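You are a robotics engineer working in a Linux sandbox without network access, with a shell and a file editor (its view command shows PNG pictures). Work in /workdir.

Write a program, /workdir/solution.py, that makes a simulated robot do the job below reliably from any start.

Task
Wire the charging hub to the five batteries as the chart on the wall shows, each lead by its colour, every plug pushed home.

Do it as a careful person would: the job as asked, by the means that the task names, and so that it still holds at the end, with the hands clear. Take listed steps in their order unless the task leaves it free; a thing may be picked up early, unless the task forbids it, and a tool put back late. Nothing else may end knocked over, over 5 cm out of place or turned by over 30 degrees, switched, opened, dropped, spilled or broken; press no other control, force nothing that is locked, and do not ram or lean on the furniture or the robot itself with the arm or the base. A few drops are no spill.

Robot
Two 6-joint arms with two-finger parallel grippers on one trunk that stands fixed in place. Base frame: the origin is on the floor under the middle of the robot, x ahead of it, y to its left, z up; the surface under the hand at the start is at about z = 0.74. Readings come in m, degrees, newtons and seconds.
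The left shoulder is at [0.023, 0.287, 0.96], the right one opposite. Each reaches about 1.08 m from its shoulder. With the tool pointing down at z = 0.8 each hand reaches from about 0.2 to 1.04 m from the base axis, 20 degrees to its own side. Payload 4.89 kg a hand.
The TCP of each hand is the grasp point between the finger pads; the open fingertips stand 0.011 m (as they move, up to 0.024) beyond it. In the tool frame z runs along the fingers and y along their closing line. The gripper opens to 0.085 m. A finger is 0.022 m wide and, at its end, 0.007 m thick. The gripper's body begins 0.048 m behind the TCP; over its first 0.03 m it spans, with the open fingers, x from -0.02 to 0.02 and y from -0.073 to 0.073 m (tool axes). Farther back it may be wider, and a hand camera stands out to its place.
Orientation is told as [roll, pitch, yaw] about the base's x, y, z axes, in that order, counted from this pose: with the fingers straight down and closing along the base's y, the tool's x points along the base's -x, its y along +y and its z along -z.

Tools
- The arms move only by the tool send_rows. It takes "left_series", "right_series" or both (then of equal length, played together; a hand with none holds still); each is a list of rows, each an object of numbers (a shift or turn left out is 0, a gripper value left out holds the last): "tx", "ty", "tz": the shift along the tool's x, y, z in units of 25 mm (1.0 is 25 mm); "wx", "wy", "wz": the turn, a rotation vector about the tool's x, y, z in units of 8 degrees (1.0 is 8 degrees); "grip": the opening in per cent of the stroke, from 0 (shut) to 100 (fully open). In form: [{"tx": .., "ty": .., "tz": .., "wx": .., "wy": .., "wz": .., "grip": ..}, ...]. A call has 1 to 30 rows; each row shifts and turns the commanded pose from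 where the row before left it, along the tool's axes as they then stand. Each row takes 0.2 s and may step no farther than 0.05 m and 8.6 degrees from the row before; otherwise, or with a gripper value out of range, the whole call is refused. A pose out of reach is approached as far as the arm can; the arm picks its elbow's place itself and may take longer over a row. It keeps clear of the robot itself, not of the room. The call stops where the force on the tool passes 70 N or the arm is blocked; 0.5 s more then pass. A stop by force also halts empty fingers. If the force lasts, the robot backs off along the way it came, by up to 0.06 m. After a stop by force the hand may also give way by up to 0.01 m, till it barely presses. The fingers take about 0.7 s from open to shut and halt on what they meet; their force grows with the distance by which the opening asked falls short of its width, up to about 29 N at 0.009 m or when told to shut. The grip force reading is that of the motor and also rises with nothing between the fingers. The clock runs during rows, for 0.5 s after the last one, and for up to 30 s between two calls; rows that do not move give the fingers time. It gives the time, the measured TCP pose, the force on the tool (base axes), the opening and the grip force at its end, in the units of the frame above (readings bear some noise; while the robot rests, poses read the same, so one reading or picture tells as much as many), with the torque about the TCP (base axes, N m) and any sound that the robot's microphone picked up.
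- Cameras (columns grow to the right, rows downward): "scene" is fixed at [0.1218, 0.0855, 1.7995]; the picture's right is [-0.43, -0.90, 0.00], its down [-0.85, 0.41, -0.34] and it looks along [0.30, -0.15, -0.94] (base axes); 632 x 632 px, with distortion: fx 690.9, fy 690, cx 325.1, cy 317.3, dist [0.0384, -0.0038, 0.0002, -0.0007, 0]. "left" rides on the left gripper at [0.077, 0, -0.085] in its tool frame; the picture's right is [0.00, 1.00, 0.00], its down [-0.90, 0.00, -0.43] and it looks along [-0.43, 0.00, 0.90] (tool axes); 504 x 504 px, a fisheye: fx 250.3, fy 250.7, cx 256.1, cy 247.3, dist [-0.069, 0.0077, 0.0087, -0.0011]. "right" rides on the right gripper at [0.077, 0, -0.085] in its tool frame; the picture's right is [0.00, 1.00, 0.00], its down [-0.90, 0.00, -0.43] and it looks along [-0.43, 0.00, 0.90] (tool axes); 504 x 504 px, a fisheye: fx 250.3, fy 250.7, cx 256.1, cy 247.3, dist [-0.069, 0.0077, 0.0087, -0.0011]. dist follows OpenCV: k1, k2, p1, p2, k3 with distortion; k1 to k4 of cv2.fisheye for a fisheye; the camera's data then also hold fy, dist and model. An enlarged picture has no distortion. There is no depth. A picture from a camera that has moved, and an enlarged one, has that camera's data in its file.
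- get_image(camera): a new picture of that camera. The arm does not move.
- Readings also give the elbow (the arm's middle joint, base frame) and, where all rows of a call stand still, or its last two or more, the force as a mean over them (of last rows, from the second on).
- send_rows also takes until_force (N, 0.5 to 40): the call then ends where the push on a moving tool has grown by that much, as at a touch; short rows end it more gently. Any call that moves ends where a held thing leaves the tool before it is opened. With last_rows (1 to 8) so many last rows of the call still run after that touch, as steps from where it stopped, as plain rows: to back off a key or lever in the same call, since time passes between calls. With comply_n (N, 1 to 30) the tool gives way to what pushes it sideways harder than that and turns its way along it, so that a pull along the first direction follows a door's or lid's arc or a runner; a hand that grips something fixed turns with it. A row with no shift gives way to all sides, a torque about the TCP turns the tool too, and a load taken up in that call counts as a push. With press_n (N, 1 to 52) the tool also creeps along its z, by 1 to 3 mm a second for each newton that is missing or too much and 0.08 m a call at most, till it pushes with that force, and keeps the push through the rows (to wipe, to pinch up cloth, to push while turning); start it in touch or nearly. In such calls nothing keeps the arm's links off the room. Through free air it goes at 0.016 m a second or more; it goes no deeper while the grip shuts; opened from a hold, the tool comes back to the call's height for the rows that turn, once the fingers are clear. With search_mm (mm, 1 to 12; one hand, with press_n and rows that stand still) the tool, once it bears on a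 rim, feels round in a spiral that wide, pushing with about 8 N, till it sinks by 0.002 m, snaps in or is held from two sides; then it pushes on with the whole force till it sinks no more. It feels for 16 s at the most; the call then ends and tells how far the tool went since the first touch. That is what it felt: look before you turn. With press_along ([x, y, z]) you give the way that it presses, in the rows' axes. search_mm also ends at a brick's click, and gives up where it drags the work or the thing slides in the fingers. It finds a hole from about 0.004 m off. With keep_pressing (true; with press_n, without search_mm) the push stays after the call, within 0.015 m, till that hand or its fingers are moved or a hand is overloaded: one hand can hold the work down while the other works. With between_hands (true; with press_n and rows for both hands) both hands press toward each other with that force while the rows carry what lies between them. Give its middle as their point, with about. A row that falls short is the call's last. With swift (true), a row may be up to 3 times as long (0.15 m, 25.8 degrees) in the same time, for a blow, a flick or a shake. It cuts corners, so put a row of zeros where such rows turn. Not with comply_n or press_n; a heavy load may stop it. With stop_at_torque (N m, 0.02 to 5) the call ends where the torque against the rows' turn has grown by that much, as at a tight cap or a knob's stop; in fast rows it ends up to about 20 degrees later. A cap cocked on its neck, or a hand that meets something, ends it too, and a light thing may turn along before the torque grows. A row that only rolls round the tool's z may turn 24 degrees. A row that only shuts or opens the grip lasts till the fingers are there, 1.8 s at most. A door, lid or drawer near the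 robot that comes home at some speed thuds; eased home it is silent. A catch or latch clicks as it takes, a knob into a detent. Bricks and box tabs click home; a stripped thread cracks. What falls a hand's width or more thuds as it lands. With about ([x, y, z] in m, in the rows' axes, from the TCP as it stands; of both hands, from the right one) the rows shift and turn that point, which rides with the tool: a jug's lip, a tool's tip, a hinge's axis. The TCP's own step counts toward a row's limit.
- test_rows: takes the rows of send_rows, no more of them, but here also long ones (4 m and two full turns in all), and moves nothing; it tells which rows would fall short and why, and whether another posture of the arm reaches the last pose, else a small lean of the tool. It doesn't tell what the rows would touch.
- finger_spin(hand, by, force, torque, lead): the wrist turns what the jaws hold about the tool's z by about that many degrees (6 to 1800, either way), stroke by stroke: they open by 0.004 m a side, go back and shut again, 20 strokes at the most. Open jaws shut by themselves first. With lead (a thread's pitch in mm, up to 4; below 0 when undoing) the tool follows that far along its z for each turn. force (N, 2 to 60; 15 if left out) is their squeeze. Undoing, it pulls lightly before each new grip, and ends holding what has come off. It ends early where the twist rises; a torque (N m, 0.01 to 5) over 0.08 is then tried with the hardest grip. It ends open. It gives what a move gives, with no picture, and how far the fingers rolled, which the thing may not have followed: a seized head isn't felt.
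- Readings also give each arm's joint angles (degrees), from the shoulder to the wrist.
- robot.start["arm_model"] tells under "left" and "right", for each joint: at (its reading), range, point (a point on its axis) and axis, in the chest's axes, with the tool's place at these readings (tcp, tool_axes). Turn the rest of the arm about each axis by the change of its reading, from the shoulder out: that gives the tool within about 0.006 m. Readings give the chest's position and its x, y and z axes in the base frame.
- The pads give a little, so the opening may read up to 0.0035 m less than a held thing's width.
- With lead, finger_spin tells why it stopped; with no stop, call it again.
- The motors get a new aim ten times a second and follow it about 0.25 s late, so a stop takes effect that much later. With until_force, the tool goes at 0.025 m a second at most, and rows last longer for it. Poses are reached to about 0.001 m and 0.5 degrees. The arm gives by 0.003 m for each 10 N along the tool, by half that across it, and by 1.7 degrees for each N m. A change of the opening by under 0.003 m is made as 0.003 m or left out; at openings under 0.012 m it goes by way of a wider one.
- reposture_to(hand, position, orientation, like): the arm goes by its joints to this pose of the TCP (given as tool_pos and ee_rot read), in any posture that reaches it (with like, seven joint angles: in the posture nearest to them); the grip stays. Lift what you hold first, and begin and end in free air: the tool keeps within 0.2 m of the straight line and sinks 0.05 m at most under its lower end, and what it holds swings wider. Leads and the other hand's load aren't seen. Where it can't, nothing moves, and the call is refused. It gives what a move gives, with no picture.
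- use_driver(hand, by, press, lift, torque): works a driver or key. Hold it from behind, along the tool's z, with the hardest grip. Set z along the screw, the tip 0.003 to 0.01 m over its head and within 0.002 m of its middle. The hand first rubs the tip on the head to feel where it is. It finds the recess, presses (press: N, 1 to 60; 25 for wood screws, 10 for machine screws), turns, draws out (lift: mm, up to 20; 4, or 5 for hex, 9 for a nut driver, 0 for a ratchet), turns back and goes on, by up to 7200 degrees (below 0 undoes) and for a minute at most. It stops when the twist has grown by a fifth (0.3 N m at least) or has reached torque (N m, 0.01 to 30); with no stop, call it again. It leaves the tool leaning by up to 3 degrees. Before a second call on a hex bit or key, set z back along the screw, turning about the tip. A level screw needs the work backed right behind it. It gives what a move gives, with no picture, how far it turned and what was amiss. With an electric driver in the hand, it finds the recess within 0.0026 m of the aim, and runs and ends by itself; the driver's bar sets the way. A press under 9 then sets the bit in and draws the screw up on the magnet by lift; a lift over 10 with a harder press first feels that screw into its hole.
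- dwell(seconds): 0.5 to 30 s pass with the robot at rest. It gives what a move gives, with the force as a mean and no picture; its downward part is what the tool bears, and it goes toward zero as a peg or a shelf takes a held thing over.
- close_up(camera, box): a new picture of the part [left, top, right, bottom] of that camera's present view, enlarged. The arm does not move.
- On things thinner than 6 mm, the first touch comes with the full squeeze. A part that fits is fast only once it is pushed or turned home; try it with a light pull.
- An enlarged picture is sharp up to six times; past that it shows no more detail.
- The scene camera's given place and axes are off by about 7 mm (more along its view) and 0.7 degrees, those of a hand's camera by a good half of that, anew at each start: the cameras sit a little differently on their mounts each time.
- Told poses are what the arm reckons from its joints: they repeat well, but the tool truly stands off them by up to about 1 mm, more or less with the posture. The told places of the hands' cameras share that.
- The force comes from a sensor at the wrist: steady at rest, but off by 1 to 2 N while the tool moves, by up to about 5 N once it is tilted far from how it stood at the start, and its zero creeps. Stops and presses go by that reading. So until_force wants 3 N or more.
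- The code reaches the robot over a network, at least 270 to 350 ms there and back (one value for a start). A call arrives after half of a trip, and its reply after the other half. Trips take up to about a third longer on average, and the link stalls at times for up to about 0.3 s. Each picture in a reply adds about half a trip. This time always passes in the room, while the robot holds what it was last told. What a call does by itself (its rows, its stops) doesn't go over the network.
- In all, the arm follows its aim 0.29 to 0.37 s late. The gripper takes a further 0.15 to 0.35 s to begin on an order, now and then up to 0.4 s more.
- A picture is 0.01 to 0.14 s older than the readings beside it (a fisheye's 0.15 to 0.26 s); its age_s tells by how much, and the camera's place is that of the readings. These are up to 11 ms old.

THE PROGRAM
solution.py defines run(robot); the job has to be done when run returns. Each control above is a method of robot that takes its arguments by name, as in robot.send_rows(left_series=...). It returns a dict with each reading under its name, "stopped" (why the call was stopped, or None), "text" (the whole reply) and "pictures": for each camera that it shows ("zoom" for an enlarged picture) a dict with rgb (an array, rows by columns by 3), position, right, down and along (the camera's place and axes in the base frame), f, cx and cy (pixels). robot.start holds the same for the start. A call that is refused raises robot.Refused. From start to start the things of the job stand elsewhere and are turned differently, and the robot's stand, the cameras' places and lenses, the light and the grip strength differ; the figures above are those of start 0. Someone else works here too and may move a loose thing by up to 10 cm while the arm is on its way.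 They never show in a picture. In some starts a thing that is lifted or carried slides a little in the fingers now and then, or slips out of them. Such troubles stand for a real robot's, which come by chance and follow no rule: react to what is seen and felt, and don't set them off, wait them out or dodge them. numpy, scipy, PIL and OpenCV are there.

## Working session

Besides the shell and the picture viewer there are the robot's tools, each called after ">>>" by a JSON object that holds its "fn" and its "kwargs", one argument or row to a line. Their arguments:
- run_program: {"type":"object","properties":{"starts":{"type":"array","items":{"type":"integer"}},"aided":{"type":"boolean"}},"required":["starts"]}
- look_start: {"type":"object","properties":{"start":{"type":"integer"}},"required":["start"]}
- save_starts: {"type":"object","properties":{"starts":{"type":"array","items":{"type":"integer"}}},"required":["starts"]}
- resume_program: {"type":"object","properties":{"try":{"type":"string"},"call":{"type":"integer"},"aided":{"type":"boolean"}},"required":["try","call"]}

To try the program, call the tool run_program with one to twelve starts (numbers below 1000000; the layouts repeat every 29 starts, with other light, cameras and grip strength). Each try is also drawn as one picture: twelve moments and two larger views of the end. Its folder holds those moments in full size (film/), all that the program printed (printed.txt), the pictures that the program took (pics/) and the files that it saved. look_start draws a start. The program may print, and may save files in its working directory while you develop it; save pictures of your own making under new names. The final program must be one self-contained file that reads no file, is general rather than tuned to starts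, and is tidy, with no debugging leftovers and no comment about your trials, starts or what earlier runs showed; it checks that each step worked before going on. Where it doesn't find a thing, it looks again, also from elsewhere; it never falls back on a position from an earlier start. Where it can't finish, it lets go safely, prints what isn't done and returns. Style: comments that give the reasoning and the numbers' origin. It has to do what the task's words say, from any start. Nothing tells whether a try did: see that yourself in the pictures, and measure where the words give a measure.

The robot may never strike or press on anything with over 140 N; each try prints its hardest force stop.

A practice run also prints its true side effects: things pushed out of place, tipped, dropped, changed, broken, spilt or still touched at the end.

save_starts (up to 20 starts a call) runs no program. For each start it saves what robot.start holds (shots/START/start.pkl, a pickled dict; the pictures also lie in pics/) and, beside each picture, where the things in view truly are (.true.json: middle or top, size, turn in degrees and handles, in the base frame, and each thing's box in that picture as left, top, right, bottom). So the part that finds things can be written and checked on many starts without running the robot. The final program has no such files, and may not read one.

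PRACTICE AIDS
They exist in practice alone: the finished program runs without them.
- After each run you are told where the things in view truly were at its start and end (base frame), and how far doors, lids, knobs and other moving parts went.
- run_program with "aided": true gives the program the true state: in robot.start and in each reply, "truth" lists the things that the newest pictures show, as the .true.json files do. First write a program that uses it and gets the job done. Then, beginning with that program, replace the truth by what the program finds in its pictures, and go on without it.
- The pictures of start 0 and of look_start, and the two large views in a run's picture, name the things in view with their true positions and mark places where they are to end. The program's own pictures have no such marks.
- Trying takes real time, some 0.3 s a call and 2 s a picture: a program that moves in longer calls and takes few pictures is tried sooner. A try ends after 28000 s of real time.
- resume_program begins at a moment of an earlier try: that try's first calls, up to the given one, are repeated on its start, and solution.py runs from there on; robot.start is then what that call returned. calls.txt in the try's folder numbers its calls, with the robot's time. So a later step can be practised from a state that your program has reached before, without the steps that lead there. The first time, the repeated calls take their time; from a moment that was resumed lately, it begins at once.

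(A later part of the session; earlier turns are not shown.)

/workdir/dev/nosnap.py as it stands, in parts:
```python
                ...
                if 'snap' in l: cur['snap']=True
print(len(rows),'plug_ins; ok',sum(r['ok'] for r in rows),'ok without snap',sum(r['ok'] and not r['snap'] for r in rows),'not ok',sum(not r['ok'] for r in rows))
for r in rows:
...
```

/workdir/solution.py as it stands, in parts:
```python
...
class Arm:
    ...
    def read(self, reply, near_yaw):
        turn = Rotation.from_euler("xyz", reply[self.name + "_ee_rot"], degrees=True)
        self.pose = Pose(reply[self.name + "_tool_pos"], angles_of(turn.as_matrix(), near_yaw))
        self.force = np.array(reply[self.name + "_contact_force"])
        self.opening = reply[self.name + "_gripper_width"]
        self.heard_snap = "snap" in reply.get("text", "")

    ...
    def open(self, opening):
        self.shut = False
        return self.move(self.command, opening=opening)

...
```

```bash
cd /workdir; cat > dev/rolled.py <<'E'
exec(open('dev/nosnap.py').read().split("print(len(rows)")[0])
import numpy as np
out=[]
for r in rows:
    P=[]
    for l in r['lines']:
        m=re.search(r' (12|31|6|) ?(False|True) tip \[(.*?)\] \[(.*?)\] F \[(.*?)\] (\S+)',l[12:])
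        if m and m.group(1): P.append((m.group(1),[float(x) for x in m.group(3).split()],[float(x) for x in m.group(4).split()],float(m.group(6))))
    n=sum(p[0]=='12' for p in P)
    held=[float(x) for x in r['held'].split()]
    if P: out.append((r['plug'].split()[1],abs(P[0][2][1]),abs(P[0][2][2]),P[0][3],n,r['snap'],r['ok'],r['run'],r['call'],abs(held[1]),P))
    else: print('no push',r['run'],r['call'],r['plug'],r['held'],r['ok'],[re.sub(' +',' ',l)[:90] for l in r['lines'] if 'fit' in l or 'left' in l][:2])
for kind in('small','wide'):
    print(kind)
    for a,b in((0,2),(2,4),(4,6),(6,8),(8,10),(10,12),(12,40)):
        S=[o for o in out if o[0]==kind and a<=o[1]<b]
        print(f'  tilt {a}-{b}: n {len(S)} first-try snap {sum(o[4]==1 and o[5] for o in S)} later snap {sum(o[4]>1 and o[5] for o in S)} no snap {sum(not o[5] for o in S)}', np.round(np.percentile([o[3]*1000 for o in S],[0,50,100]),1) if S else '')
print()
for o in out:
    if not(o[4]==1 and o[5]): print(o[:10],[(p[0],p[1][0]) for p in o[10]])
E
python dev/rolled.py 042 043 045 049 051 052; sed -n 1,148p solution.py
```

```text
no push 042_start52 357 orange small -0.1  6.   0.4 False []
no push 042_start52 372 orange small -0.2  6.1  0.8 False []
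no push 043_start61 237 green small -0.1  3.1  0.5 False []
no push 043_start75 257 orange wide   0.   -3.7 -13.8 False []
no push 045_start100 320 yellow wide -0.  -0.1  1.1 False [' [call 322 t 576.1] STOPPED stopped in row 3 (left hand): the held thing left the tool; th', ' 322 576.1 MOVE FAILED carry left <[456.4 -8.5 865.7] [-0.5 0.1 -1.4]> <[455.6 -8.2 865.3]']
no push 049_start129 123 yellow small 0.  0.1 0.  False [' 127 225.3 fit v037_measure_hold <yellow small [ 455.8 -427.5 775.1] a[-0.1 -1.2 4.8]> 0.8']
no push 049_start141 113 red small -0.   0.1  0.3 False [' 117 199.9 fit v034_measure_hold <red small [ 407.1 -267.2 775. ] a[-0.1 -1.5 6.8]> 0.8800']
no push 051_start169 141 red small -0.1 -6.2 -0.2 False [' 145 254.6 fit v040_measure_hold <red small [ 507.7 -166.1 774.6] a[-2.1 8.3 8.2]> 0.8600 ']
no push 052_start194 269 orange small  0.   0.1 -0.5 False [' 273 495.1 fit v064_measure_hold <orange small [ 455.8 -220.1 775.7] a[ 0.2 -2.2 7.7]> 0.8']
small
  tilt 0-2: n 237 first-try snap 218 later snap 18 no snap 1 [12.7 12.8 13.3]
  tilt 2-4: n 47 first-try snap 46 later snap 1 no snap 0 [12.7 13.2 13.6]
  tilt 4-6: n 25 first-try snap 24 later snap 1 no snap 0 [13.2 13.3 13.7]
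  tilt 6-8: n 27 first-try snap 27 later snap 0 no snap 0 [13.1 13.6 13.7]
  tilt 8-10: n 13 first-try snap 13 later snap 0 no snap 0 [13.5 13.6 13.7]
  tilt 10-12: n 12 first-try snap 9 later snap 3 no snap 0 [13.5 13.6 13.7]
  tilt 12-40: n 9 first-try snap 3 later snap 2 no snap 4 [13.5 13.6 13.7]
wide
  tilt 0-2: n 303 first-try snap 302 later snap 0 no snap 1 [16.6 17.2 17.3]
  tilt 2-4: n 3 first-try snap 3 later snap 0 no snap 0 [17.1 17.3 17.5]
  tilt 4-6: n 21 first-try snap 21 later snap 0 no snap 0 [17.2 17.3 17.7]
  tilt 6-8: n 17 first-try snap 15 later snap 0 no snap 2 [17.1 17.5 17.8]
  tilt 8-10: n 19 first-try snap 19 later snap 0 no snap 0 [17.5 17.6 17.8]
  tilt 10-12: n 0 first-try snap 0 later snap 0 no snap 0 
  tilt 12-40: n 1 first-try snap 1 later snap 0 no snap 0 [18.9 18.9 18.9]

('small', 0.5, 0.2, 0.0128, 2, True, True, '042_start37', 229, 0.0) [('12', 0.1), ('12', 2.1), ('31', 8.8)]
('wide', 6.4, 25.9, 0.0172, 1, False, True, '042_start43', 206, 3.7) [('12', 5.7), ('31', 16.3), ('6', 13.4)]
('small', 11.3, 0.1, 0.0136, 2, True, True, '042_start51', 126, 6.2) [('12', -0.6), ('12', 3.0), ('31', 7.1)]
('small', 0.5, 1.9, 0.0127, 2, True, True, '042_start52', 97, 0.1) [('12', -1.5), ('12', 2.8), ('31', 6.5)]
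('wide', 0.9, 16.2, 0.0168, 2, False, False, '042_start52', 178, 0.1) [('12', 2.4), ('31', 2.6), ('12', 2.4), ('31', 3.0)]
('small', 5.7, 0.5, 0.0135, 5, True, True, '043_start60', 194, 6.2) [('12', 0.4), ('12', 0.3), ('12', 0.1), ('12', 1.0), ('12', 2.4), ('31', 10.0)]
('small', 1.0, 0.4, 0.0129, 2, True, True, '043_start60', 266, 0.0) [('12', 1.0), ('12', 2.0), ('31', 6.6)]
('small', 0.3, 0.7, 0.0129, 2, True, True, '043_start67', 87, 0.1) [('12', -1.7), ('12', 3.1), ('31', 7.5)]
('small', 10.8, 0.8, 0.0136, 4, True, True, '043_start75', 137, 6.1) [('12', 0.6), ('12', 0.9), ('12', 1.0), ('12', 2.5), ('31', 9.3)]
('small', 13.2, 0.1, 0.0136, 1, False, True, '043_start76', 172, 6.2) [('12', 1.8), ('31', 8.4), ('6', 8.5)]
('small', 1.2, 1.4, 0.0128, 2, True, True, '043_start76', 293, 0.0) [('12', -2.1), ('12', 3.2), ('31', 7.3)]
('small', 0.6, 4.8, 0.0129, 2, False, False, '043_start79', 185, 0.0) [('12', -1.0), ('12', 0.9)]
('small', 0.5, 3.2, 0.0129, 4, True, True, '043_start79', 223, 0.0) [('12', -0.4), ('12', 0.3), ('12', -0.5), ('12', 2.0), ('31', 6.7)]
('small', 11.7, 2.0, 0.0136, 2, True, True, '043_start79', 317, 6.1) [('12', -0.8), ('12', 2.5), ('31', 6.7)]
('small', 1.5, 0.8, 0.0128, 2, True, True, '043_start83', 136, 0.0) [('12', -1.2), ('12', 2.9), ('31', 7.0)]
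('small', 12.2, 0.4, 0.0135, 5, True, True, '045_start93', 59, 6.2) [('12', -0.8), ('12', 1.0), ('12', 0.4), ('12', 0.1), ('12', 2.9), ('31', 9.5)]
('wide', 7.1, 26.4, 0.0173, 1, False, True, '045_start95', 274, 3.9) [('12', 7.5), ('31', 17.5), ('6', 16.4)]
('small', 1.1, 0.1, 0.0128, 2, True, True, '049_start125', 140, 0.0) [('12', 0.7), ('12', 2.3), ('31', 8.4)]
('small', 0.8, 0.2, 0.0128, 2, True, True, '049_start125', 229, 0.2) [('12', -1.8), ('12', 2.8), ('31', 8.0)]
('small', 0.3, 4.2, 0.0127, 4, True, True, '049_start127', 231, 0.1) [('12', 0.4), ('12', 0.6), ('12', 0.3), ('12', 2.2), ('31', 6.7)]
('small', 12.1, 0.5, 0.0137, 1, False, False, '049_start134', 127, 6.1) [('12', 1.1), ('31', 4.8), ('6', -5.3)]
('small', 0.1, 0.1, 0.0127, 2, True, True, '049_start134', 279, 0.1) [('12', -2.0), ('12', 2.1), ('31', 7.9)]
('small', 0.1, 1.4, 0.0128, 2, True, True, '049_start139', 142, 0.1) [('12', 0.8), ('12', 2.5), ('31', 8.6)]
('small', 0.2, 0.7, 0.0128, 2, True, True, '049_start141', 279, 0.0) [('12', 0.0), ('12', 2.3), ('31', 8.6)]
('small', 3.8, 0.3, 0.0133, 2, True, True, '051_start150', 174, 6.1) [('12', 0.4), ('12', 1.0), ('31', 8.0)]
('small', 0.5, 0.6, 0.0129, 2, True, True, '051_start155', 74, 0.1) [('12', 0.0), ('12', 2.8), ('31', 6.5)]
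('small', 12.9, 1.5, 0.0135, 2, True, True, '051_start155', 123, 6.1) [('12', 2.2), ('31', 3.8), ('12', 2.2), ('31', 6.6)]
('small', 0.8, 0.6, 0.013, 4, True, True, '051_start166', 70, 0.2) [('12', -0.5), ('12', -0.7), ('12', 0.1), ('12', 3.0), ('31', 7.1)]
('small', 0.6, 1.1, 0.0128, 2, True, True, '051_start171', 82, 0.0) [('12', -0.9), ('12', 3.3), ('31', 6.8)]
('small', 12.4, 1.0, 0.0136, 3, False, False, '052_start176', 141, 6.2) [('12', 0.2), ('12', 0.2), ('12', 2.1), ('31', 8.1), ('6', -6.7)]
('small', 0.1, 1.5, 0.0128, 2, True, True, '052_start178', 228, 0.0) [('12', -0.9), ('12', 3.0), ('31', 6.7)]
('small', 0.4, 2.1, 0.0128, 4, True, True, '052_start180', 180, 0.1) [('12', 1.0), ('12', 0.1), ('12', 0.3), ('12', 3.3), ('31', 7.8)]
('small', 12.0, 0.0, 0.0135, 1, False, True, '052_start191', 179, 6.2) [('12', 2.3), ('31', 9.7), ('6', 9.7)]
"""Wire the charging hub to the five batteries as the chart on the wall shows.

The hands first find both rows of ports, which also calibrates their cameras,
and read the chart.  Then the program loops: it looks over the bench, picks the
lead that is best done next and frees its plugs if need be.  Each hand grips one
of them, measures how it sits in the fingers and pushes it home.  At the end a
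close look at all ports shows whether a plug has to be pushed in again.

Lengths are in metres, angles in degrees, forces in newtons.  Sizes of hub,
batteries and plugs are measured from enlarged pictures; sizes of the gripper
come from the robot's description.
"""
from collections import Counter, namedtuple
from dataclasses import dataclass, replace
from functools import lru_cache
from itertools import combinations, islice, permutations, product
from operator import itemgetter

import cv2
import numpy as np
from scipy.optimize import least_squares
from scipy.spatial.transform import Rotation

X, Y, Z = np.eye(3)

# --- The robot ---------------------------------------------------------------
ROW_KEYS = ("tx", "ty", "tz", "wx", "wy", "wz")
ROW_SHIFT, ROW_TURN = 0.025, 8.0    # units of a row
MAX_ROWS = 30
STROKE = 0.0853                     # opening at grip 100
FINGERTIP = 0.024                   # nearly shut fingers end this far beyond the TCP
PAD_HALF_WIDTH, PAD_THICKNESS = 0.011, 0.007
CAMERA_PLACE = np.array([0.077, 0.0, -0.085])
WRIST_DISTANCE = 0.24               # from the TCP back to the wrist's joints
# Where test_rows begins to refuse: the wrist's distance from the shoulder's upright
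# axis, and x and z of the trunk.
WRIST_NEAREST, WRIST_FARTHEST = 0.278, 0.74
TRUNK_FRONT, TRUNK_TOP = 0.158, 0.808
# The nearly shut gripper, as felt by touch: height above the fingertips, how far
# it stands out there beyond a pad's face, and its half width along the tool's x.
GRIPPER_OUTLINE = ((0.0, 0.020, 0.039, 0.051, 0.072, 0.090),
                   (0.007, 0.015, 0.020, 0.032, 0.046, 0.055),
                   (0.011, 0.0145, 0.0145, 0.0145, 0.0175, 0.020))
FINGERS_DOWN = np.diag([-1.0, 1.0, -1.0])

# --- The things --------------------------------------------------------------
BENCH_GUESS = 0.74                  # as told; corrected once the ports are found
PORT_HEIGHT = 0.036                 # of every port's middle above the bench
WALL_DISTANCE = 0.16                # behind the ports
BENCH_DEPTH = 0.26                  # before them
BODY_LENGTH, BODY_THICKNESS, BODY_ROUNDING = 0.030, 0.009, 0.002    # of both kinds of plug
SLEEVE_LENGTH, SLEEVE_RADII = 0.010, (0.0037, 0.0025)
BLADE_THICKNESS = 0.004
CORD_LENGTH, CORD_RADIUS = 0.5, 0.00175

# A kind of plug, with the station that takes it.  The station is a box (length
# along the row, depth, height); a port is a frame round a hole, each given as
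# (width, height), and shades are the grey levels of face, frame and hole.
Kind = namedtuple("Kind", "name hand width blade max_tilt labels pitch box frame hole shades")
WIDE = Kind("wide", "left", 0.017, 0.009, 10.0, "12345", 0.038, (0.220, 0.050, 0.062),
            (0.0143, 0.0070), (0.0130, 0.0057), (45, 100, 25))
SMALL = Kind("small", "right", 0.013, 0.006, 13.0, "ABCDE", 0.056, (0.266, 0.042, 0.084),
             (0.0110, 0.0055), (0.0097, 0.0042), (110, 75, 15))
KINDS = (WIDE, SMALL)

# Colours as log(R/G) + i log(B/G), counted from the bench's own colour, so that
# a camera's exposure and colour cast drop out.  GREY is anything colourless.
COLOURS = {"red": 0.74 + 0.08j, "orange": 0.49 - 0.42j, "yellow": 0.09 - 0.88j,
           "green": -0.55 - 0.28j, "blue": -0.44 + 0.61j}
GREY = -0.10 + 0.13j

# --- The way of working ------------------------------------------------------
GRIP_PLACE = 0.021      # pads' middle behind the body's front: 6 mm of room at the port
GRIP_PLAY = 0.003       # on either side of a plug before the fingers shut
OVER_CORD = 0.004       # fingertips this high above the bench pass over a cord
TRAVEL_HEIGHT = 0.125   # TCP above the bench: fingertips 17 mm above the batteries
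NEAR_FACE = 0.065       # an upright hand can't grip a plug that lies nearer to the ports
NEAR_TRUNK = 0.05       # or to the trunk
HANDS_APART = 0.34      # along y, so that wrists and cameras can't meet at any yaw
TOUCH = 4.0             # the least force that the wrist tells from its noise, and a bit
MAX_TRIES = 24          # steps for one plug: a few ways of freeing it, and second tries


class GiveUp(Exception):
    """Something that the whole job needs could not be found."""


# --- Geometry ----------------------------------------------------------------
def unit(vector):
    return vector / max(np.linalg.norm(vector), 1e-9)


def turned(yaw, tilt=0.0, lean=0.0):
    """Axes (as columns) that head along yaw, rolled by tilt, nose up by lean."""
    return Rotation.from_euler("ZXY", [yaw, tilt, -lean], degrees=True).as_matrix()


def angles_of(axes, near_yaw=0.0):
    """The inverse of turned(), with the yaw taken within 180 of near_yaw."""
    yaw, tilt, pitch = Rotation.from_matrix(axes).as_euler("ZXY", degrees=True)
    return np.array([near_yaw + (yaw - near_yaw + 180) % 360 - 180, tilt, -pitch])


def heading_of(way):
    return np.degrees(np.arctan2(way[1], way[0]))


def plane_grid(size, resolution):
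    """Coordinates of the pixels of a centred picture: to the right, downward."""
    counts = np.round(np.array(size) / resolution / 2).astype(int)
    return np.meshgrid(*(np.arange(-n, n + 1) * resolution for n in counts))


class Pose:
    """A place of the TCP with the tool's yaw, tilt and lean.

    Yaw is where a held plug points, with the camera behind it.  Lean tips the
    top of the tool back toward the camera, tilt tips it to the right.
    """

    def __init__(self, position, angles=(0.0, 0.0, 0.0)):
        self.position = np.array(position, float)
        self.angles = np.array(angles, float)
        self.axes = turned(*self.angles) @ FINGERS_DOWN

    def shifted(self, shift):
        return Pose(self.position + shift, self.angles)

    def at_height(self, z):
        return self.shifted((z - self.position[2]) * Z)

    def toward(self, other, share):
        return Pose(self.position + share * (other.position - self.position),
                    self.angles + share * (other.angles - self.angles))

    def point(self, local):
        return self.position + np.asarray(local) @ self.axes.T

    def gap(self, other):
        """A distance between poses, with a degree counted as a millimetre."""
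        return (np.linalg.norm(self.position - other.position)
                + 0.001 * np.linalg.norm(self.angles - other.angles))


ORIGIN = Pose((0.0, 0.0, 0.0))


def looking_at(target, distance, yaw, slant, tilt=0.0):
```

```bash
cd /workdir; grep -n "^HELD\|^SLID\|^LYING\|^TUMBLED\|^IN_PORT" -B3 -A1 solution.py; grep -n "^class Plug" -A135 solution.py; cat >> dev/rolled.py <<'E'
print('pick tilt, fitted roll, opening, tries, snap')
for kind in('small','wide'):
  for o in sorted([o for o in out if o[0]==kind and o[9]>2.5],key=lambda o:(round(o[9]),o[3],o[1])): print(kind,o[9],o[1],round(o[3]*1000,1),o[4],o[5],end=' | ')
  print()
E
python dev/rolled.py 042 043 045 049 051 052 | sed -n '/pick tilt/,$p' | sed 's/small //g; s/wide //g; s/ 1 True//g'
```

```text
782-
783-# How far a plug may be from its guessed pose (ahead, left, up, roll, pitch, yaw),
784-# and by how much blur and shade may make its outline fatter or thinner.
785:LYING = np.array([0.004, 0.004, 0.0005, 1.0, 3.0, 5.0, 0.0002])
786:TUMBLED = np.array([0.008, 0.006, 0.008, 25.0, 12.0, 10.0, 0.0001])
787:HELD = np.array([0.004, 0.001, 0.001, 8.0, 5.0, 1.0, 0.0004])
788:SLID = np.array([0.004, 0.001, 0.004, 8.0, 5.0, 1.0, 0.0004])
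789:IN_PORT = np.array([0.002, 0.002, 0.001, 2.0, 3.0, 6.0, 0.0001])
790-
520:class Plug:
521-    """A plug's pose: the middle of its body's front, and axes ahead, left, up."""
522-    colour: str
523-    kind: Kind
524-    front: np.ndarray
525-    axes: np.ndarray
526-
527-    @property
528-    def key(self):
529-        return self.colour, self.kind
530-
531-    @property
532-    def heading(self):
533-        return heading_of(self.axes[:, 0])
534-
535-    @property
536-    def pitch(self):
537-        return np.degrees(np.arcsin(self.axes[2, 0]))
538-
539-    @property
540-    def roll(self):
541-        return np.degrees(np.arctan2(self.axes[2, 1], self.axes[2, 2]))
542-
543-    @property
544-    def on_its_side(self):
545-        return abs(self.roll) > 45
546-
547-    @property
548-    def middle(self):
549-        return self.ahead(-BODY_LENGTH / 2)
550-
551-    @property
552-    def tip(self):
553-        return self.ahead(self.kind.blade)
554-
555-    @property
556-    def tail(self):
557-        return self.ahead(-BODY_LENGTH - SLEEVE_LENGTH)
558-
559-    def ahead(self, distance):
560-        return self.front + distance * self.axes[:, 0]
561-
562-    def width_between(self, tilt):
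563-        """The most that its body can measure between pads of this tilt."""
564-        doubt = 15 if abs(self.roll) > 3 else 0     # a picture tells a roll only roughly
565-        angles = np.radians(self.roll - tilt + np.linspace(-doubt, doubt, 7))
566-        return max(self.kind.width * abs(np.cos(angles)) + BODY_THICKNESS * abs(np.sin(angles)))
567-
568-    def solids(self):
569-        return [self.front + points @ self.axes.T for points in plug_solids(self.kind)]
570-
571-    def lowest(self):
572-        return min(self.solids()[0][:, 2].min(), self.tip[2] - BLADE_THICKNESS / 2)
573-
574-    def moved(self, shift=(0.0, 0.0, 0.0), turn=(0.0, 0.0, 0.0)):
575-        """Shifted along its own axes and turned about its middle."""
576-        axes = self.axes @ Rotation.from_rotvec(turn, degrees=True).as_matrix()
577-        front = self.middle + self.axes @ shift + BODY_LENGTH / 2 * axes[:, 0]
578-        return replace(self, front=front, axes=axes)
579-
580-    def carried(self, start, end):
581-        """This plug after a ride with the tool from one pose to another."""
582-        turn = end.axes @ start.axes.T
583-        return replace(self, front=end.position + turn @ (self.front - start.position),
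584-                       axes=turn @ self.axes)
585-
586-
587-@lru_cache(maxsize=None)
588-def plug_solids(kind):
589-    """Points on a plug's convex parts: rounded body, sleeve, start of the cord."""
590-    signs = np.array([(i, j, k) for i in (-1, 1) for j in (-1, 1) for k in (-1, 1)])
591-    arc = np.array([unit(np.array(v, float)) for v in np.ndindex(3, 3, 3) if max(v) == 2])
592-    core = np.array([BODY_LENGTH, kind.width, BODY_THICKNESS]) / 2 - BODY_ROUNDING
593-    body = (signs[:, None] * (core + BODY_ROUNDING * arc)).reshape(-1, 3) - BODY_LENGTH / 2 * X
594-    phase = np.linspace(0, 2 * np.pi, 16, endpoint=False)[:, None]
595-    ring = np.cos(phase) * Y + np.sin(phase) * Z
596-    tail = BODY_LENGTH + SLEEVE_LENGTH
597-    sleeve = np.vstack([SLEEVE_RADII[0] * ring - BODY_LENGTH * X,
598-                        SLEEVE_RADII[1] * ring - tail * X])
599-    cord = np.vstack([CORD_RADIUS * ring - tail * X, CORD_RADIUS * ring - (tail + 0.02) * X])
600-    return body, sleeve, cord
601-
602-
603-def covering(course, places):
604-    """From 0 to 1, how surely a lead on that course is in the fingers' way at each place."""
605-    gaps = np.linalg.norm(course[:, :2] - places[..., None, :2], axis=-1).min(-1)
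606-    return np.interp(gaps, (0.02, 0.05), (1, 0))
607-
608-
609-# A place on a cord: how far it is from the plug, and which way the plug lies.
610-CordPlace = namedtuple("CordPlace", "length point heading shows")
611-
612-
613-class TopView:
614-    """The lead colours on a level plane, seen from above with +x upward.
615-
616-    Of two views, the first gives the left half and the second the right half.
617-    From afar cords are blurred and pale; such count too in the range of x that
618-    is given as bare, where nothing but the bench lies behind them.
619-    """
620-
621-    def __init__(self, views, centre, size, resolution, bare=(0.0, 0.0)):
622-        self.views, self.centre, self.resolution = views, np.array(centre, float), resolution
623-        halves = [colour_strengths(view.rectify(self.centre, -Y, -X, size, resolution),
624-                                   view.bench_chroma) for view in views]
625-        rows, columns = halves[0]["red"].shape
626-        self.middle = (np.array([columns, rows]) - 1) / 2
627-        self.strength = {
628-            colour: np.hstack([halves[0][colour][:, :columns // 2],
629-                               halves[-1][colour][:, columns // 2:]]).clip(0, 1)
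630-            for colour in COLOURS}
631-        # A lead ends at half its own strength.  Grey things reach about 0.3.
632-        smooth = {colour: cv2.GaussianBlur(strength, (0, 0), 0.6)
633-                  for colour, strength in self.strength.items()}
634-        peak = cv2.dilate(np.max(list(smooth.values()), axis=0), np.ones((5, 5)))
635-        x = self.centre[0] - plane_grid(size, resolution)[1]
636-        least = np.maximum(0.55 * peak, np.where((bare[0] < x) & (x < bare[1]), 0.12, 0.4))
637-        self.leads = {colour: (strength > least).astype(np.float32)
638-                      for colour, strength in smooth.items()}
639-
640-    def points(self, pixels):
641-        offset = (np.asarray(pixels) - self.middle) * self.resolution
642-        return self.centre - offset[..., :1] * Y - offset[..., 1:] * X
643-
644-    def pixels(self, points):
645-        return self.middle - (np.asarray(points) - self.centre)[..., 1::-1] / self.resolution
646-
647-    def sample(self, picture, points):
648-        pixels = self.pixels(points).astype(np.float32)
649-        values = cv2.remap(picture, pixels.reshape(1, -1, 2), None, cv2.INTER_LINEAR)
650-        return values.reshape(pixels.shape[:-1])
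651-
652-    def shows_at(self, point):
653-        """Where a point above the plane comes to lie in this picture."""
654-        view = self.views[0 if point[1] > self.centre[1] else -1]
655-        return view.onto_plane(point, Z, self.centre[2])
pick tilt, fitted roll, opening, tries, snap
3.4 0.0 12.8 | 3.2 0.2 12.9 | 3.3 0.2 12.9 | 3.1 0.9 13.1 | 3.3 1.7 13.1 | 3.3 2.1 13.1 | 3.3 2.1 13.1 | 3.4 2.1 13.1 | 3.4 2.3 13.1 | 3.2 3.7 13.1 | 3.4 3.9 13.1 | 3.3 1.7 13.2 | 3.2 2.1 13.2 | 3.4 2.1 13.2 | 3.4 2.2 13.2 | 3.1 2.6 13.2 | 3.3 2.7 13.2 | 3.4 2.7 13.2 | 3.2 3.1 13.2 | 3.3 3.2 13.2 | 3.4 3.2 13.2 | 3.1 3.4 13.2 | 3.3 3.5 13.2 | 3.4 3.6 13.2 | 3.2 3.9 13.2 | 3.3 3.9 13.2 | 3.4 4.1 13.2 | 3.2 4.2 13.2 | 3.4 4.4 13.2 | 3.4 4.5 13.2 | 3.4 5.1 13.2 | 3.4 5.1 13.2 | 3.3 0.5 13.3 | 3.2 1.3 13.3 | 3.3 1.5 13.3 | 3.4 1.6 13.3 | 3.3 1.7 13.3 | 3.2 1.7 13.3 | 3.2 2.3 13.3 | 3.4 2.3 13.3 | 3.1 2.4 13.3 | 3.3 2.7 13.3 | 3.3 3.3 13.3 | 3.4 3.4 13.3 | 3.3 3.5 13.3 | 3.4 3.5 13.3 | 3.3 3.7 13.3 | 3.4 3.8 13.3 | 3.3 3.8 13.3 | 3.4 3.9 13.3 | 3.4 4.0 13.3 | 3.3 4.9 13.3 | 3.4 3.5 13.6 | 3.4 5.1 13.6 | 3.5 3.2 13.1 | 3.6 0.6 13.2 | 3.5 1.9 13.2 | 3.6 2.8 13.2 | 3.5 3.2 13.2 | 3.5 4.4 13.2 | 3.5 4.8 13.2 | 3.8 5.0 13.2 | 3.7 5.4 13.2 | 3.7 6.2 13.2 | 3.5 1.7 13.3 | 3.5 2.9 13.3 | 3.9 3.9 13.3 | 3.6 4.0 13.3 | 3.6 5.2 13.3 | 3.8 5.4 13.3 | 3.7 6.6 13.4 | 3.7 4.4 13.6 | 3.8 5.1 13.6 | 3.8 6.8 13.7 | 6.1 6.1 13.1 | 6.2 5.4 13.2 | 6.2 5.5 13.2 | 6.1 6.8 13.2 | 6.1 7.6 13.2 | 6.1 3.8 13.3 2 True | 6.1 4.0 13.3 | 6.0 5.7 13.3 | 6.2 6.9 13.3 | 6.2 6.9 13.4 | 6.1 7.3 13.4 | 6.2 5.7 13.5 5 True | 6.2 7.4 13.5 | 6.2 7.4 13.5 | 6.3 7.5 13.5 | 6.3 7.7 13.5 | 6.2 8.0 13.5 | 6.2 8.4 13.5 | 6.1 10.4 13.5 | 6.1 10.6 13.5 | 6.1 11.6 13.5 | 6.2 12.0 13.5 1 False | 6.2 12.2 13.5 5 True | 6.1 12.9 13.5 2 True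 | 6.4 5.9 13.6 | 6.2 6.2 13.6 | 6.2 6.2 13.6 | 6.1 6.4 13.6 | 6.2 6.7 13.6 | 6.1 6.9 13.6 | 6.3 6.9 13.6 | 6.2 7.0 13.6 | 6.2 7.5 13.6 | 6.3 7.8 13.6 | 6.1 8.1 13.6 | 6.0 8.2 13.6 | 6.2 8.2 13.6 | 6.1 8.4 13.6 | 6.2 8.6 13.6 | 6.0 8.6 13.6 | 6.2 9.6 13.6 | 6.1 10.8 13.6 4 True | 6.2 11.3 13.6 2 True | 6.0 11.4 13.6 | 6.2 11.4 13.6 | 6.0 11.4 13.6 | 6.1 11.7 13.6 2 True | 6.1 11.7 13.6 | 6.1 11.7 13.6 | 6.1 12.1 13.6 | 5.9 12.2 13.6 | 6.2 12.4 13.6 3 False | 6.1 13.0 13.6 | 6.2 13.2 13.6 1 False | 6.2 5.4 13.7 | 6.3 6.5 13.7 | 6.5 7.3 13.7 | 6.3 7.4 13.7 | 6.1 7.5 13.7 | 6.0 7.9 13.7 | 6.2 8.1 13.7 | 6.3 9.0 13.7 | 5.9 9.7 13.7 | 6.1 9.8 13.7 | 6.0 10.7 13.7 | 6.1 12.1 13.7 1 False | 
2.6 4.4 17.2 | 2.9 4.4 17.2 | 2.8 4.5 17.2 | 2.7 4.6 17.2 | 2.6 4.9 17.2 | 2.7 5.1 17.2 | 2.7 4.0 17.3 | 2.8 4.3 17.3 | 2.6 4.6 17.3 | 2.7 4.7 17.3 | 2.8 4.8 17.3 | 2.7 5.4 17.3 | 2.6 3.7 17.5 | 2.7 4.4 17.5 | 2.7 4.7 17.6 | 2.8 4.7 17.6 | 2.7 4.5 17.7 | 4.0 6.6 17.1 | 3.8 4.9 17.2 | 4.0 6.0 17.2 | 3.7 6.4 17.2 1 False | 4.1 5.7 17.3 | 3.9 6.5 17.3 | 3.9 7.1 17.3 1 False | 3.9 7.2 17.3 | 3.8 6.7 17.5 | 3.9 7.1 17.5 | 3.8 6.0 17.6 | 3.7 6.5 17.6 | 3.9 6.7 17.6 | 3.9 6.7 17.6 | 3.8 7.7 17.6 | 3.6 6.4 17.7 | 3.8 6.8 17.8 | 4.0 7.1 17.8 | 4.6 7.9 17.5 | 4.7 8.4 17.5 | 4.7 8.4 17.5 | 4.6 8.4 17.5 | 5.0 8.5 17.5 | 4.7 9.2 17.5 | 4.7 9.3 17.5 | 4.8 9.3 17.5 | 4.7 9.6 17.5 | 4.7 8.3 17.6 | 4.6 8.8 17.6 | 4.7 9.1 17.6 | 4.7 9.1 17.6 | 4.7 9.6 17.6 | 5.0 9.6 17.6 | 4.6 8.4 17.7 | 4.7 8.7 17.7 | 4.7 9.0 17.7 | 4.9 9.2 17.7 | 5.1 9.8 17.8 | 14.4 14.8 18.9 | 
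```

>>> {"fn": "save_starts", "kwargs": {
  "starts": [229]
}}

```text
shots/229: start.pkl, pics/000_scene.true.json, pics/000_right.true.json, pics/000_left.true.json
```

```bash
cd /workdir; sed -n 330,400p solution.py; sed -n 905,1000p solution.py; cat runs/056_start229/pics/008_zoom.json; grep -c "tow -> True" runs/05[12]_*/log.txt runs/049_*/log.txt | grep -v ":0"
```

```text
        right, down, along = self.lens_axes @ self.pose.axes.T
        lens = dict(self.robot.start["pictures"][self.name], right=right, down=down,
                    along=along, position=self.pose.point(CAMERA_PLACE))
        view = View(lens, self.mount_error)
        half = np.clip(radius / view.pixel_size(point), 42, 200)    # 42 px: six times
        middle = np.clip(view.project(point), half, view.rgb.shape[0] - half)
        box = [int(v) for v in (*(middle - half), *(middle + half))]
        picture = self.robot.close_up(camera=self.name, box=box)["pictures"]["zoom"]
        return View(picture, self.mount_error, self.bench_chroma)


def in_steps(paths, step, swing):
    """Each arm's path cut into poses that are a row apart, leg by leg in the same time."""
    steps = {arm: [] for arm in paths}
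    for legs in zip(*(zip([arm.command, *path], path) for arm, path in paths.items())):
        count = 1 + int(max(max(np.linalg.norm(goal.position - start.position) / step,
                                np.linalg.norm(goal.angles - start.angles) / swing)
                            for start, goal in legs))
        for arm, (start, goal) in zip(paths, legs):
            steps[arm] += [start.toward(goal, (n + 1) / count) for n in range(count)]
    return steps


def move_together(paths, opening=None, step=0.045, **options):
    """Lead one or both arms through their poses; true if they all got there."""
    steps = in_steps(paths, step, 7.0)
    for first in range(0, max(map(len, steps.values())), MAX_ROWS):
        part = {arm: poses[first:first + MAX_ROWS] for arm, poses in steps.items()}
        series = {arm.name + "_series": arm.rows(poses) for arm, poses in part.items()}
        if opening is not None:
            for rows in series.values():
                rows[0]["grip"] = float(np.clip(100 * opening / STROKE, 0, 100))
        reply = next(iter(steps)).robot.send_rows(**series, **options)
        if not all([arm.follow(reply, poses) for arm, poses in part.items()]):
            return False
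    return True


def gripper_points(opening):
    """Points on the fingers, their links, the camera and the wrist, in the tool's axes."""
    heights = np.linspace(0, GRIPPER_OUTLINE[0][-1], 13)
    across = np.interp(heights, GRIPPER_OUTLINE[0], GRIPPER_OUTLINE[1]) + opening / 2
    along = np.interp(heights, GRIPPER_OUTLINE[0], GRIPPER_OUTLINE[2])
    fingers = [(i * x, j * y, FINGERTIP - h) for h, x, y in zip(heights, along, across)
               for i in (-1, 0, 1) for j in np.linspace(-1, 1, 9)]
    camera = [(x, y, -0.072) for x in (0.055, 0.085, 0.115) for y in (-0.022, 0.0, 0.022)]
    rings = ((0.09, 0.045), (0.12, 0.045), (0.15, 0.05), (WRIST_DISTANCE, 0.09))
    wrist = [(radius * np.cos(phase), radius * np.sin(phase), -back)
             for back, radius in rings for phase in np.radians(range(0, 360, 30))]
    return np.array(fingers + camera + wrist)


# --- Hub, batteries and chart ------------------------------------------------
def spot_station(view, kind):
    """The middle port's rough place, from the station's outline seen from above.

    Hub and batteries are both colder in colour than the bench; the hub is also
    darker, the batteries are lighter, with dark gaps between them.
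    """
    length, depth, height = kind.box
    centre, resolution = np.array([0.55, 0.0, BENCH_GUESS + height]), 0.002
    top = view.rectify(centre, -Y, -X, (1.3, 0.5), resolution).astype(np.float32) + 4
    a, b = plane_grid((length + 0.04, depth + 0.04), resolution)
    inside = (abs(a) < length / 2) & (abs(b) < depth / 2)
    cells = abs((a + kind.pitch / 2) % kind.pitch - kind.pitch / 2) < depth / 2
    shade = np.where(inside, np.where(cells & (kind is SMALL), 0.5, -1.0), 0.0)
    pairs = ((np.log(top.mean(2)), shade), (np.log(top[..., 0] / top[..., 2]), -1.0 * inside))
    score, (right, down) = best_match(sum(
        cv2.matchTemplate(picture, cv2.GaussianBlur(pattern.astype(np.float32), (0, 0), 1.5),
                          cv2.TM_CCOEFF_NORMED) for picture, pattern in pairs) / 2)
    if score < 0.45:
    axes = turned(yaw, 0, plug.pitch) @ turned(0, plug.roll if stuck else (plug.roll + tilt) / 2)
    held = replace(plug, front=plug.middle + BODY_LENGTH / 2 * axes[:, 0], axes=axes)
    held = held.carried(arm.pose, ORIGIN)
    return replace(held, front=held.front * (1, 0, 1))


def other_end(key):
    return key[0], SMALL if key[1] is WIDE else WIDE


class Job:
    def __init__(self, robot):
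        self.robot = robot
        self.arms = {kind: Arm(robot, kind.hand) for kind in KINDS}
        self.bench = BENCH_GUESS
        self.ports = {}             # kind: its five ports
        self.middle = None          # half way between the two middle ports
        self.chart = {}             # (colour, kind): port number
        self.plugged = set()        # the (colour, kind) that sit in their ports
        self.short = {}             # those of them that were seen not to be home, as Plug
        self.tries = Counter()      # steps spent on each plug
        self.moves = Counter()      # those of them that were to free it
        self.misses = Counter()     # failures to grip it since it was last moved
        self.top = None             # the latest TopView of the bench
        self.loose = []             # the plugs that it shows lying there

    # Getting to know the place

    def find_ports(self):
        """Find both rows of ports and calibrate each hand's camera on its row."""
        # Sights are (distance, yaw, slant, tilt).  Turns about all three axes tell a
        # shifted camera from shifted ports, two distances tell it from a turned one.
        first_sights = [(0.22, 0, 47, 0), (0.22, 0, 38, 0), (0.22, 0, 30, 0)]
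        sights = [(0.20, 35, 45, 0), (0.17, 0, 30, 0), (0.20, -35, 45, 0), (0.20, 0, 38, -22),
                  (0.27, 0, 42, 0), (0.20, 0, 38, 22), (0.18, 0, 42, 0), (0.19, -35, 33, 0),
                  (0.19, 35, 33, 0), (0.26, 0, 30, 0), (0.19, 0, 30, 22), (0.19, 0, 30, -22)]
        for x, y in ((None, None), (0.50, 0.15), (0.60, 0.25), (0.45, 0.30)):
            if x:
                move_together({arm: [arm.command.at_height(1.0), Pose((x, arm.side * y, 1.05))]
                               for arm in self.arms.values()}, STROKE)
            rough = {kind: spot_station(arm.look(), kind)
                     for kind, arm in self.arms.items() if kind not in self.ports}
            middles = {kind: find_port_row(views[0], kind, rough[kind])
                       for kind, views in self.view_rows(rough, first_sights, 1).items()}
            for kind, views in self.view_rows(middles, sights, 6).items():
                result = adjust_ports(views, kind, middles[kind])
                if result:
                    self.ports[kind], self.arms[kind].mount_error = result
            if len(self.ports) == len(KINDS):
                self.middle = np.mean([ports[2] for ports in self.ports.values()], axis=0)
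                self.bench = self.middle[2] - PORT_HEIGHT
                return
        raise GiveUp("the ports of hub and batteries were not found")

    def view_rows(self, middles, sights, count):
        """Pictures of each row from the first few sights that its arm has room for.

        A single one is a first search and shows all, several are enlarged.
        """
        poses, views = {}, {}
        for kind, middle in middles.items():
            candidates = [] if middle is None else [looking_at(middle, *sight) for sight in sights]
            poses[kind] = [pose for pose in candidates if self.arms[kind].has_room(pose)][:count]
        for number in range(max(map(len, poses.values()), default=0)):
            arms = {kind: self.arms[kind] for kind in poses if number < len(poses[kind])}
            move_together({arm: [poses[kind][number]] for kind, arm in arms.items()}, STROKE)
            for kind, arm in arms.items():
                view = arm.look() if count == 1 else arm.zoom(middles[kind], 2 * kind.pitch + 0.01)
                views.setdefault(kind, []).append(view)
        return views

    def learn_colours(self):
        """Take the bench's colour as each camera sees it."""
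        self.withdraw()
        for kind, arm in self.arms.items():
            patch = self.ports[kind][2] - 0.12 * X - PORT_HEIGHT * Z
            tint = chroma(arm.look().rectify(patch, -Y, -X, (0.4, 0.2), 0.004))
            arm.bench_chroma = np.median(tint.real) + 1j * np.median(tint.imag)

    def find_chart(self):
        """Read the chart, which hangs on the wall behind the ports."""
        arm = self.arms_for(self.middle)[0]
        for aside, up, distance in ((0, 0.2, 0.38), (0, 0.25, 0.46),
                                    (-0.1, 0.2, 0.38), (0.1, 0.2, 0.38)):
            centre = self.middle + (WALL_DISTANCE, aside, up)
            pose = looking_at(centre, distance, 0, 45)
            self.make_room(arm, pose)
            arm.move(pose, opening=STROKE)
            self.chart = read_chart(arm.zoom(centre, 0.24), centre)
            if self.chart:
                return
        raise GiveUp("the chart could not be read")

    def arms_for(self, point):
        """Both arms, the one on the point's side first."""
        return sorted(self.arms.values(), key=lambda arm: -arm.side * point[1])
{"position": [0.3794, -0.0398, 0.9152], "right": [-0.5761, 0.8175, -0.0012], "down": [0.5307, 0.3751, 0.76], "along": [0.6217, 0.4371, -0.6499], "f": 476.2, "cx": 253.5, "cy": 307.7, "age_s": 0.215}runs/051_start150/log.txt:2
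runs/051_start158/log.txt:1
runs/052_start178/log.txt:2
runs/052_start193/log.txt:1
runs/052_start194/log.txt:2
runs/049_start125/log.txt:1
runs/049_start127/log.txt:1
runs/049_start129/log.txt:1
runs/049_start139/log.txt:1
runs/049_start143/log.txt:1
```

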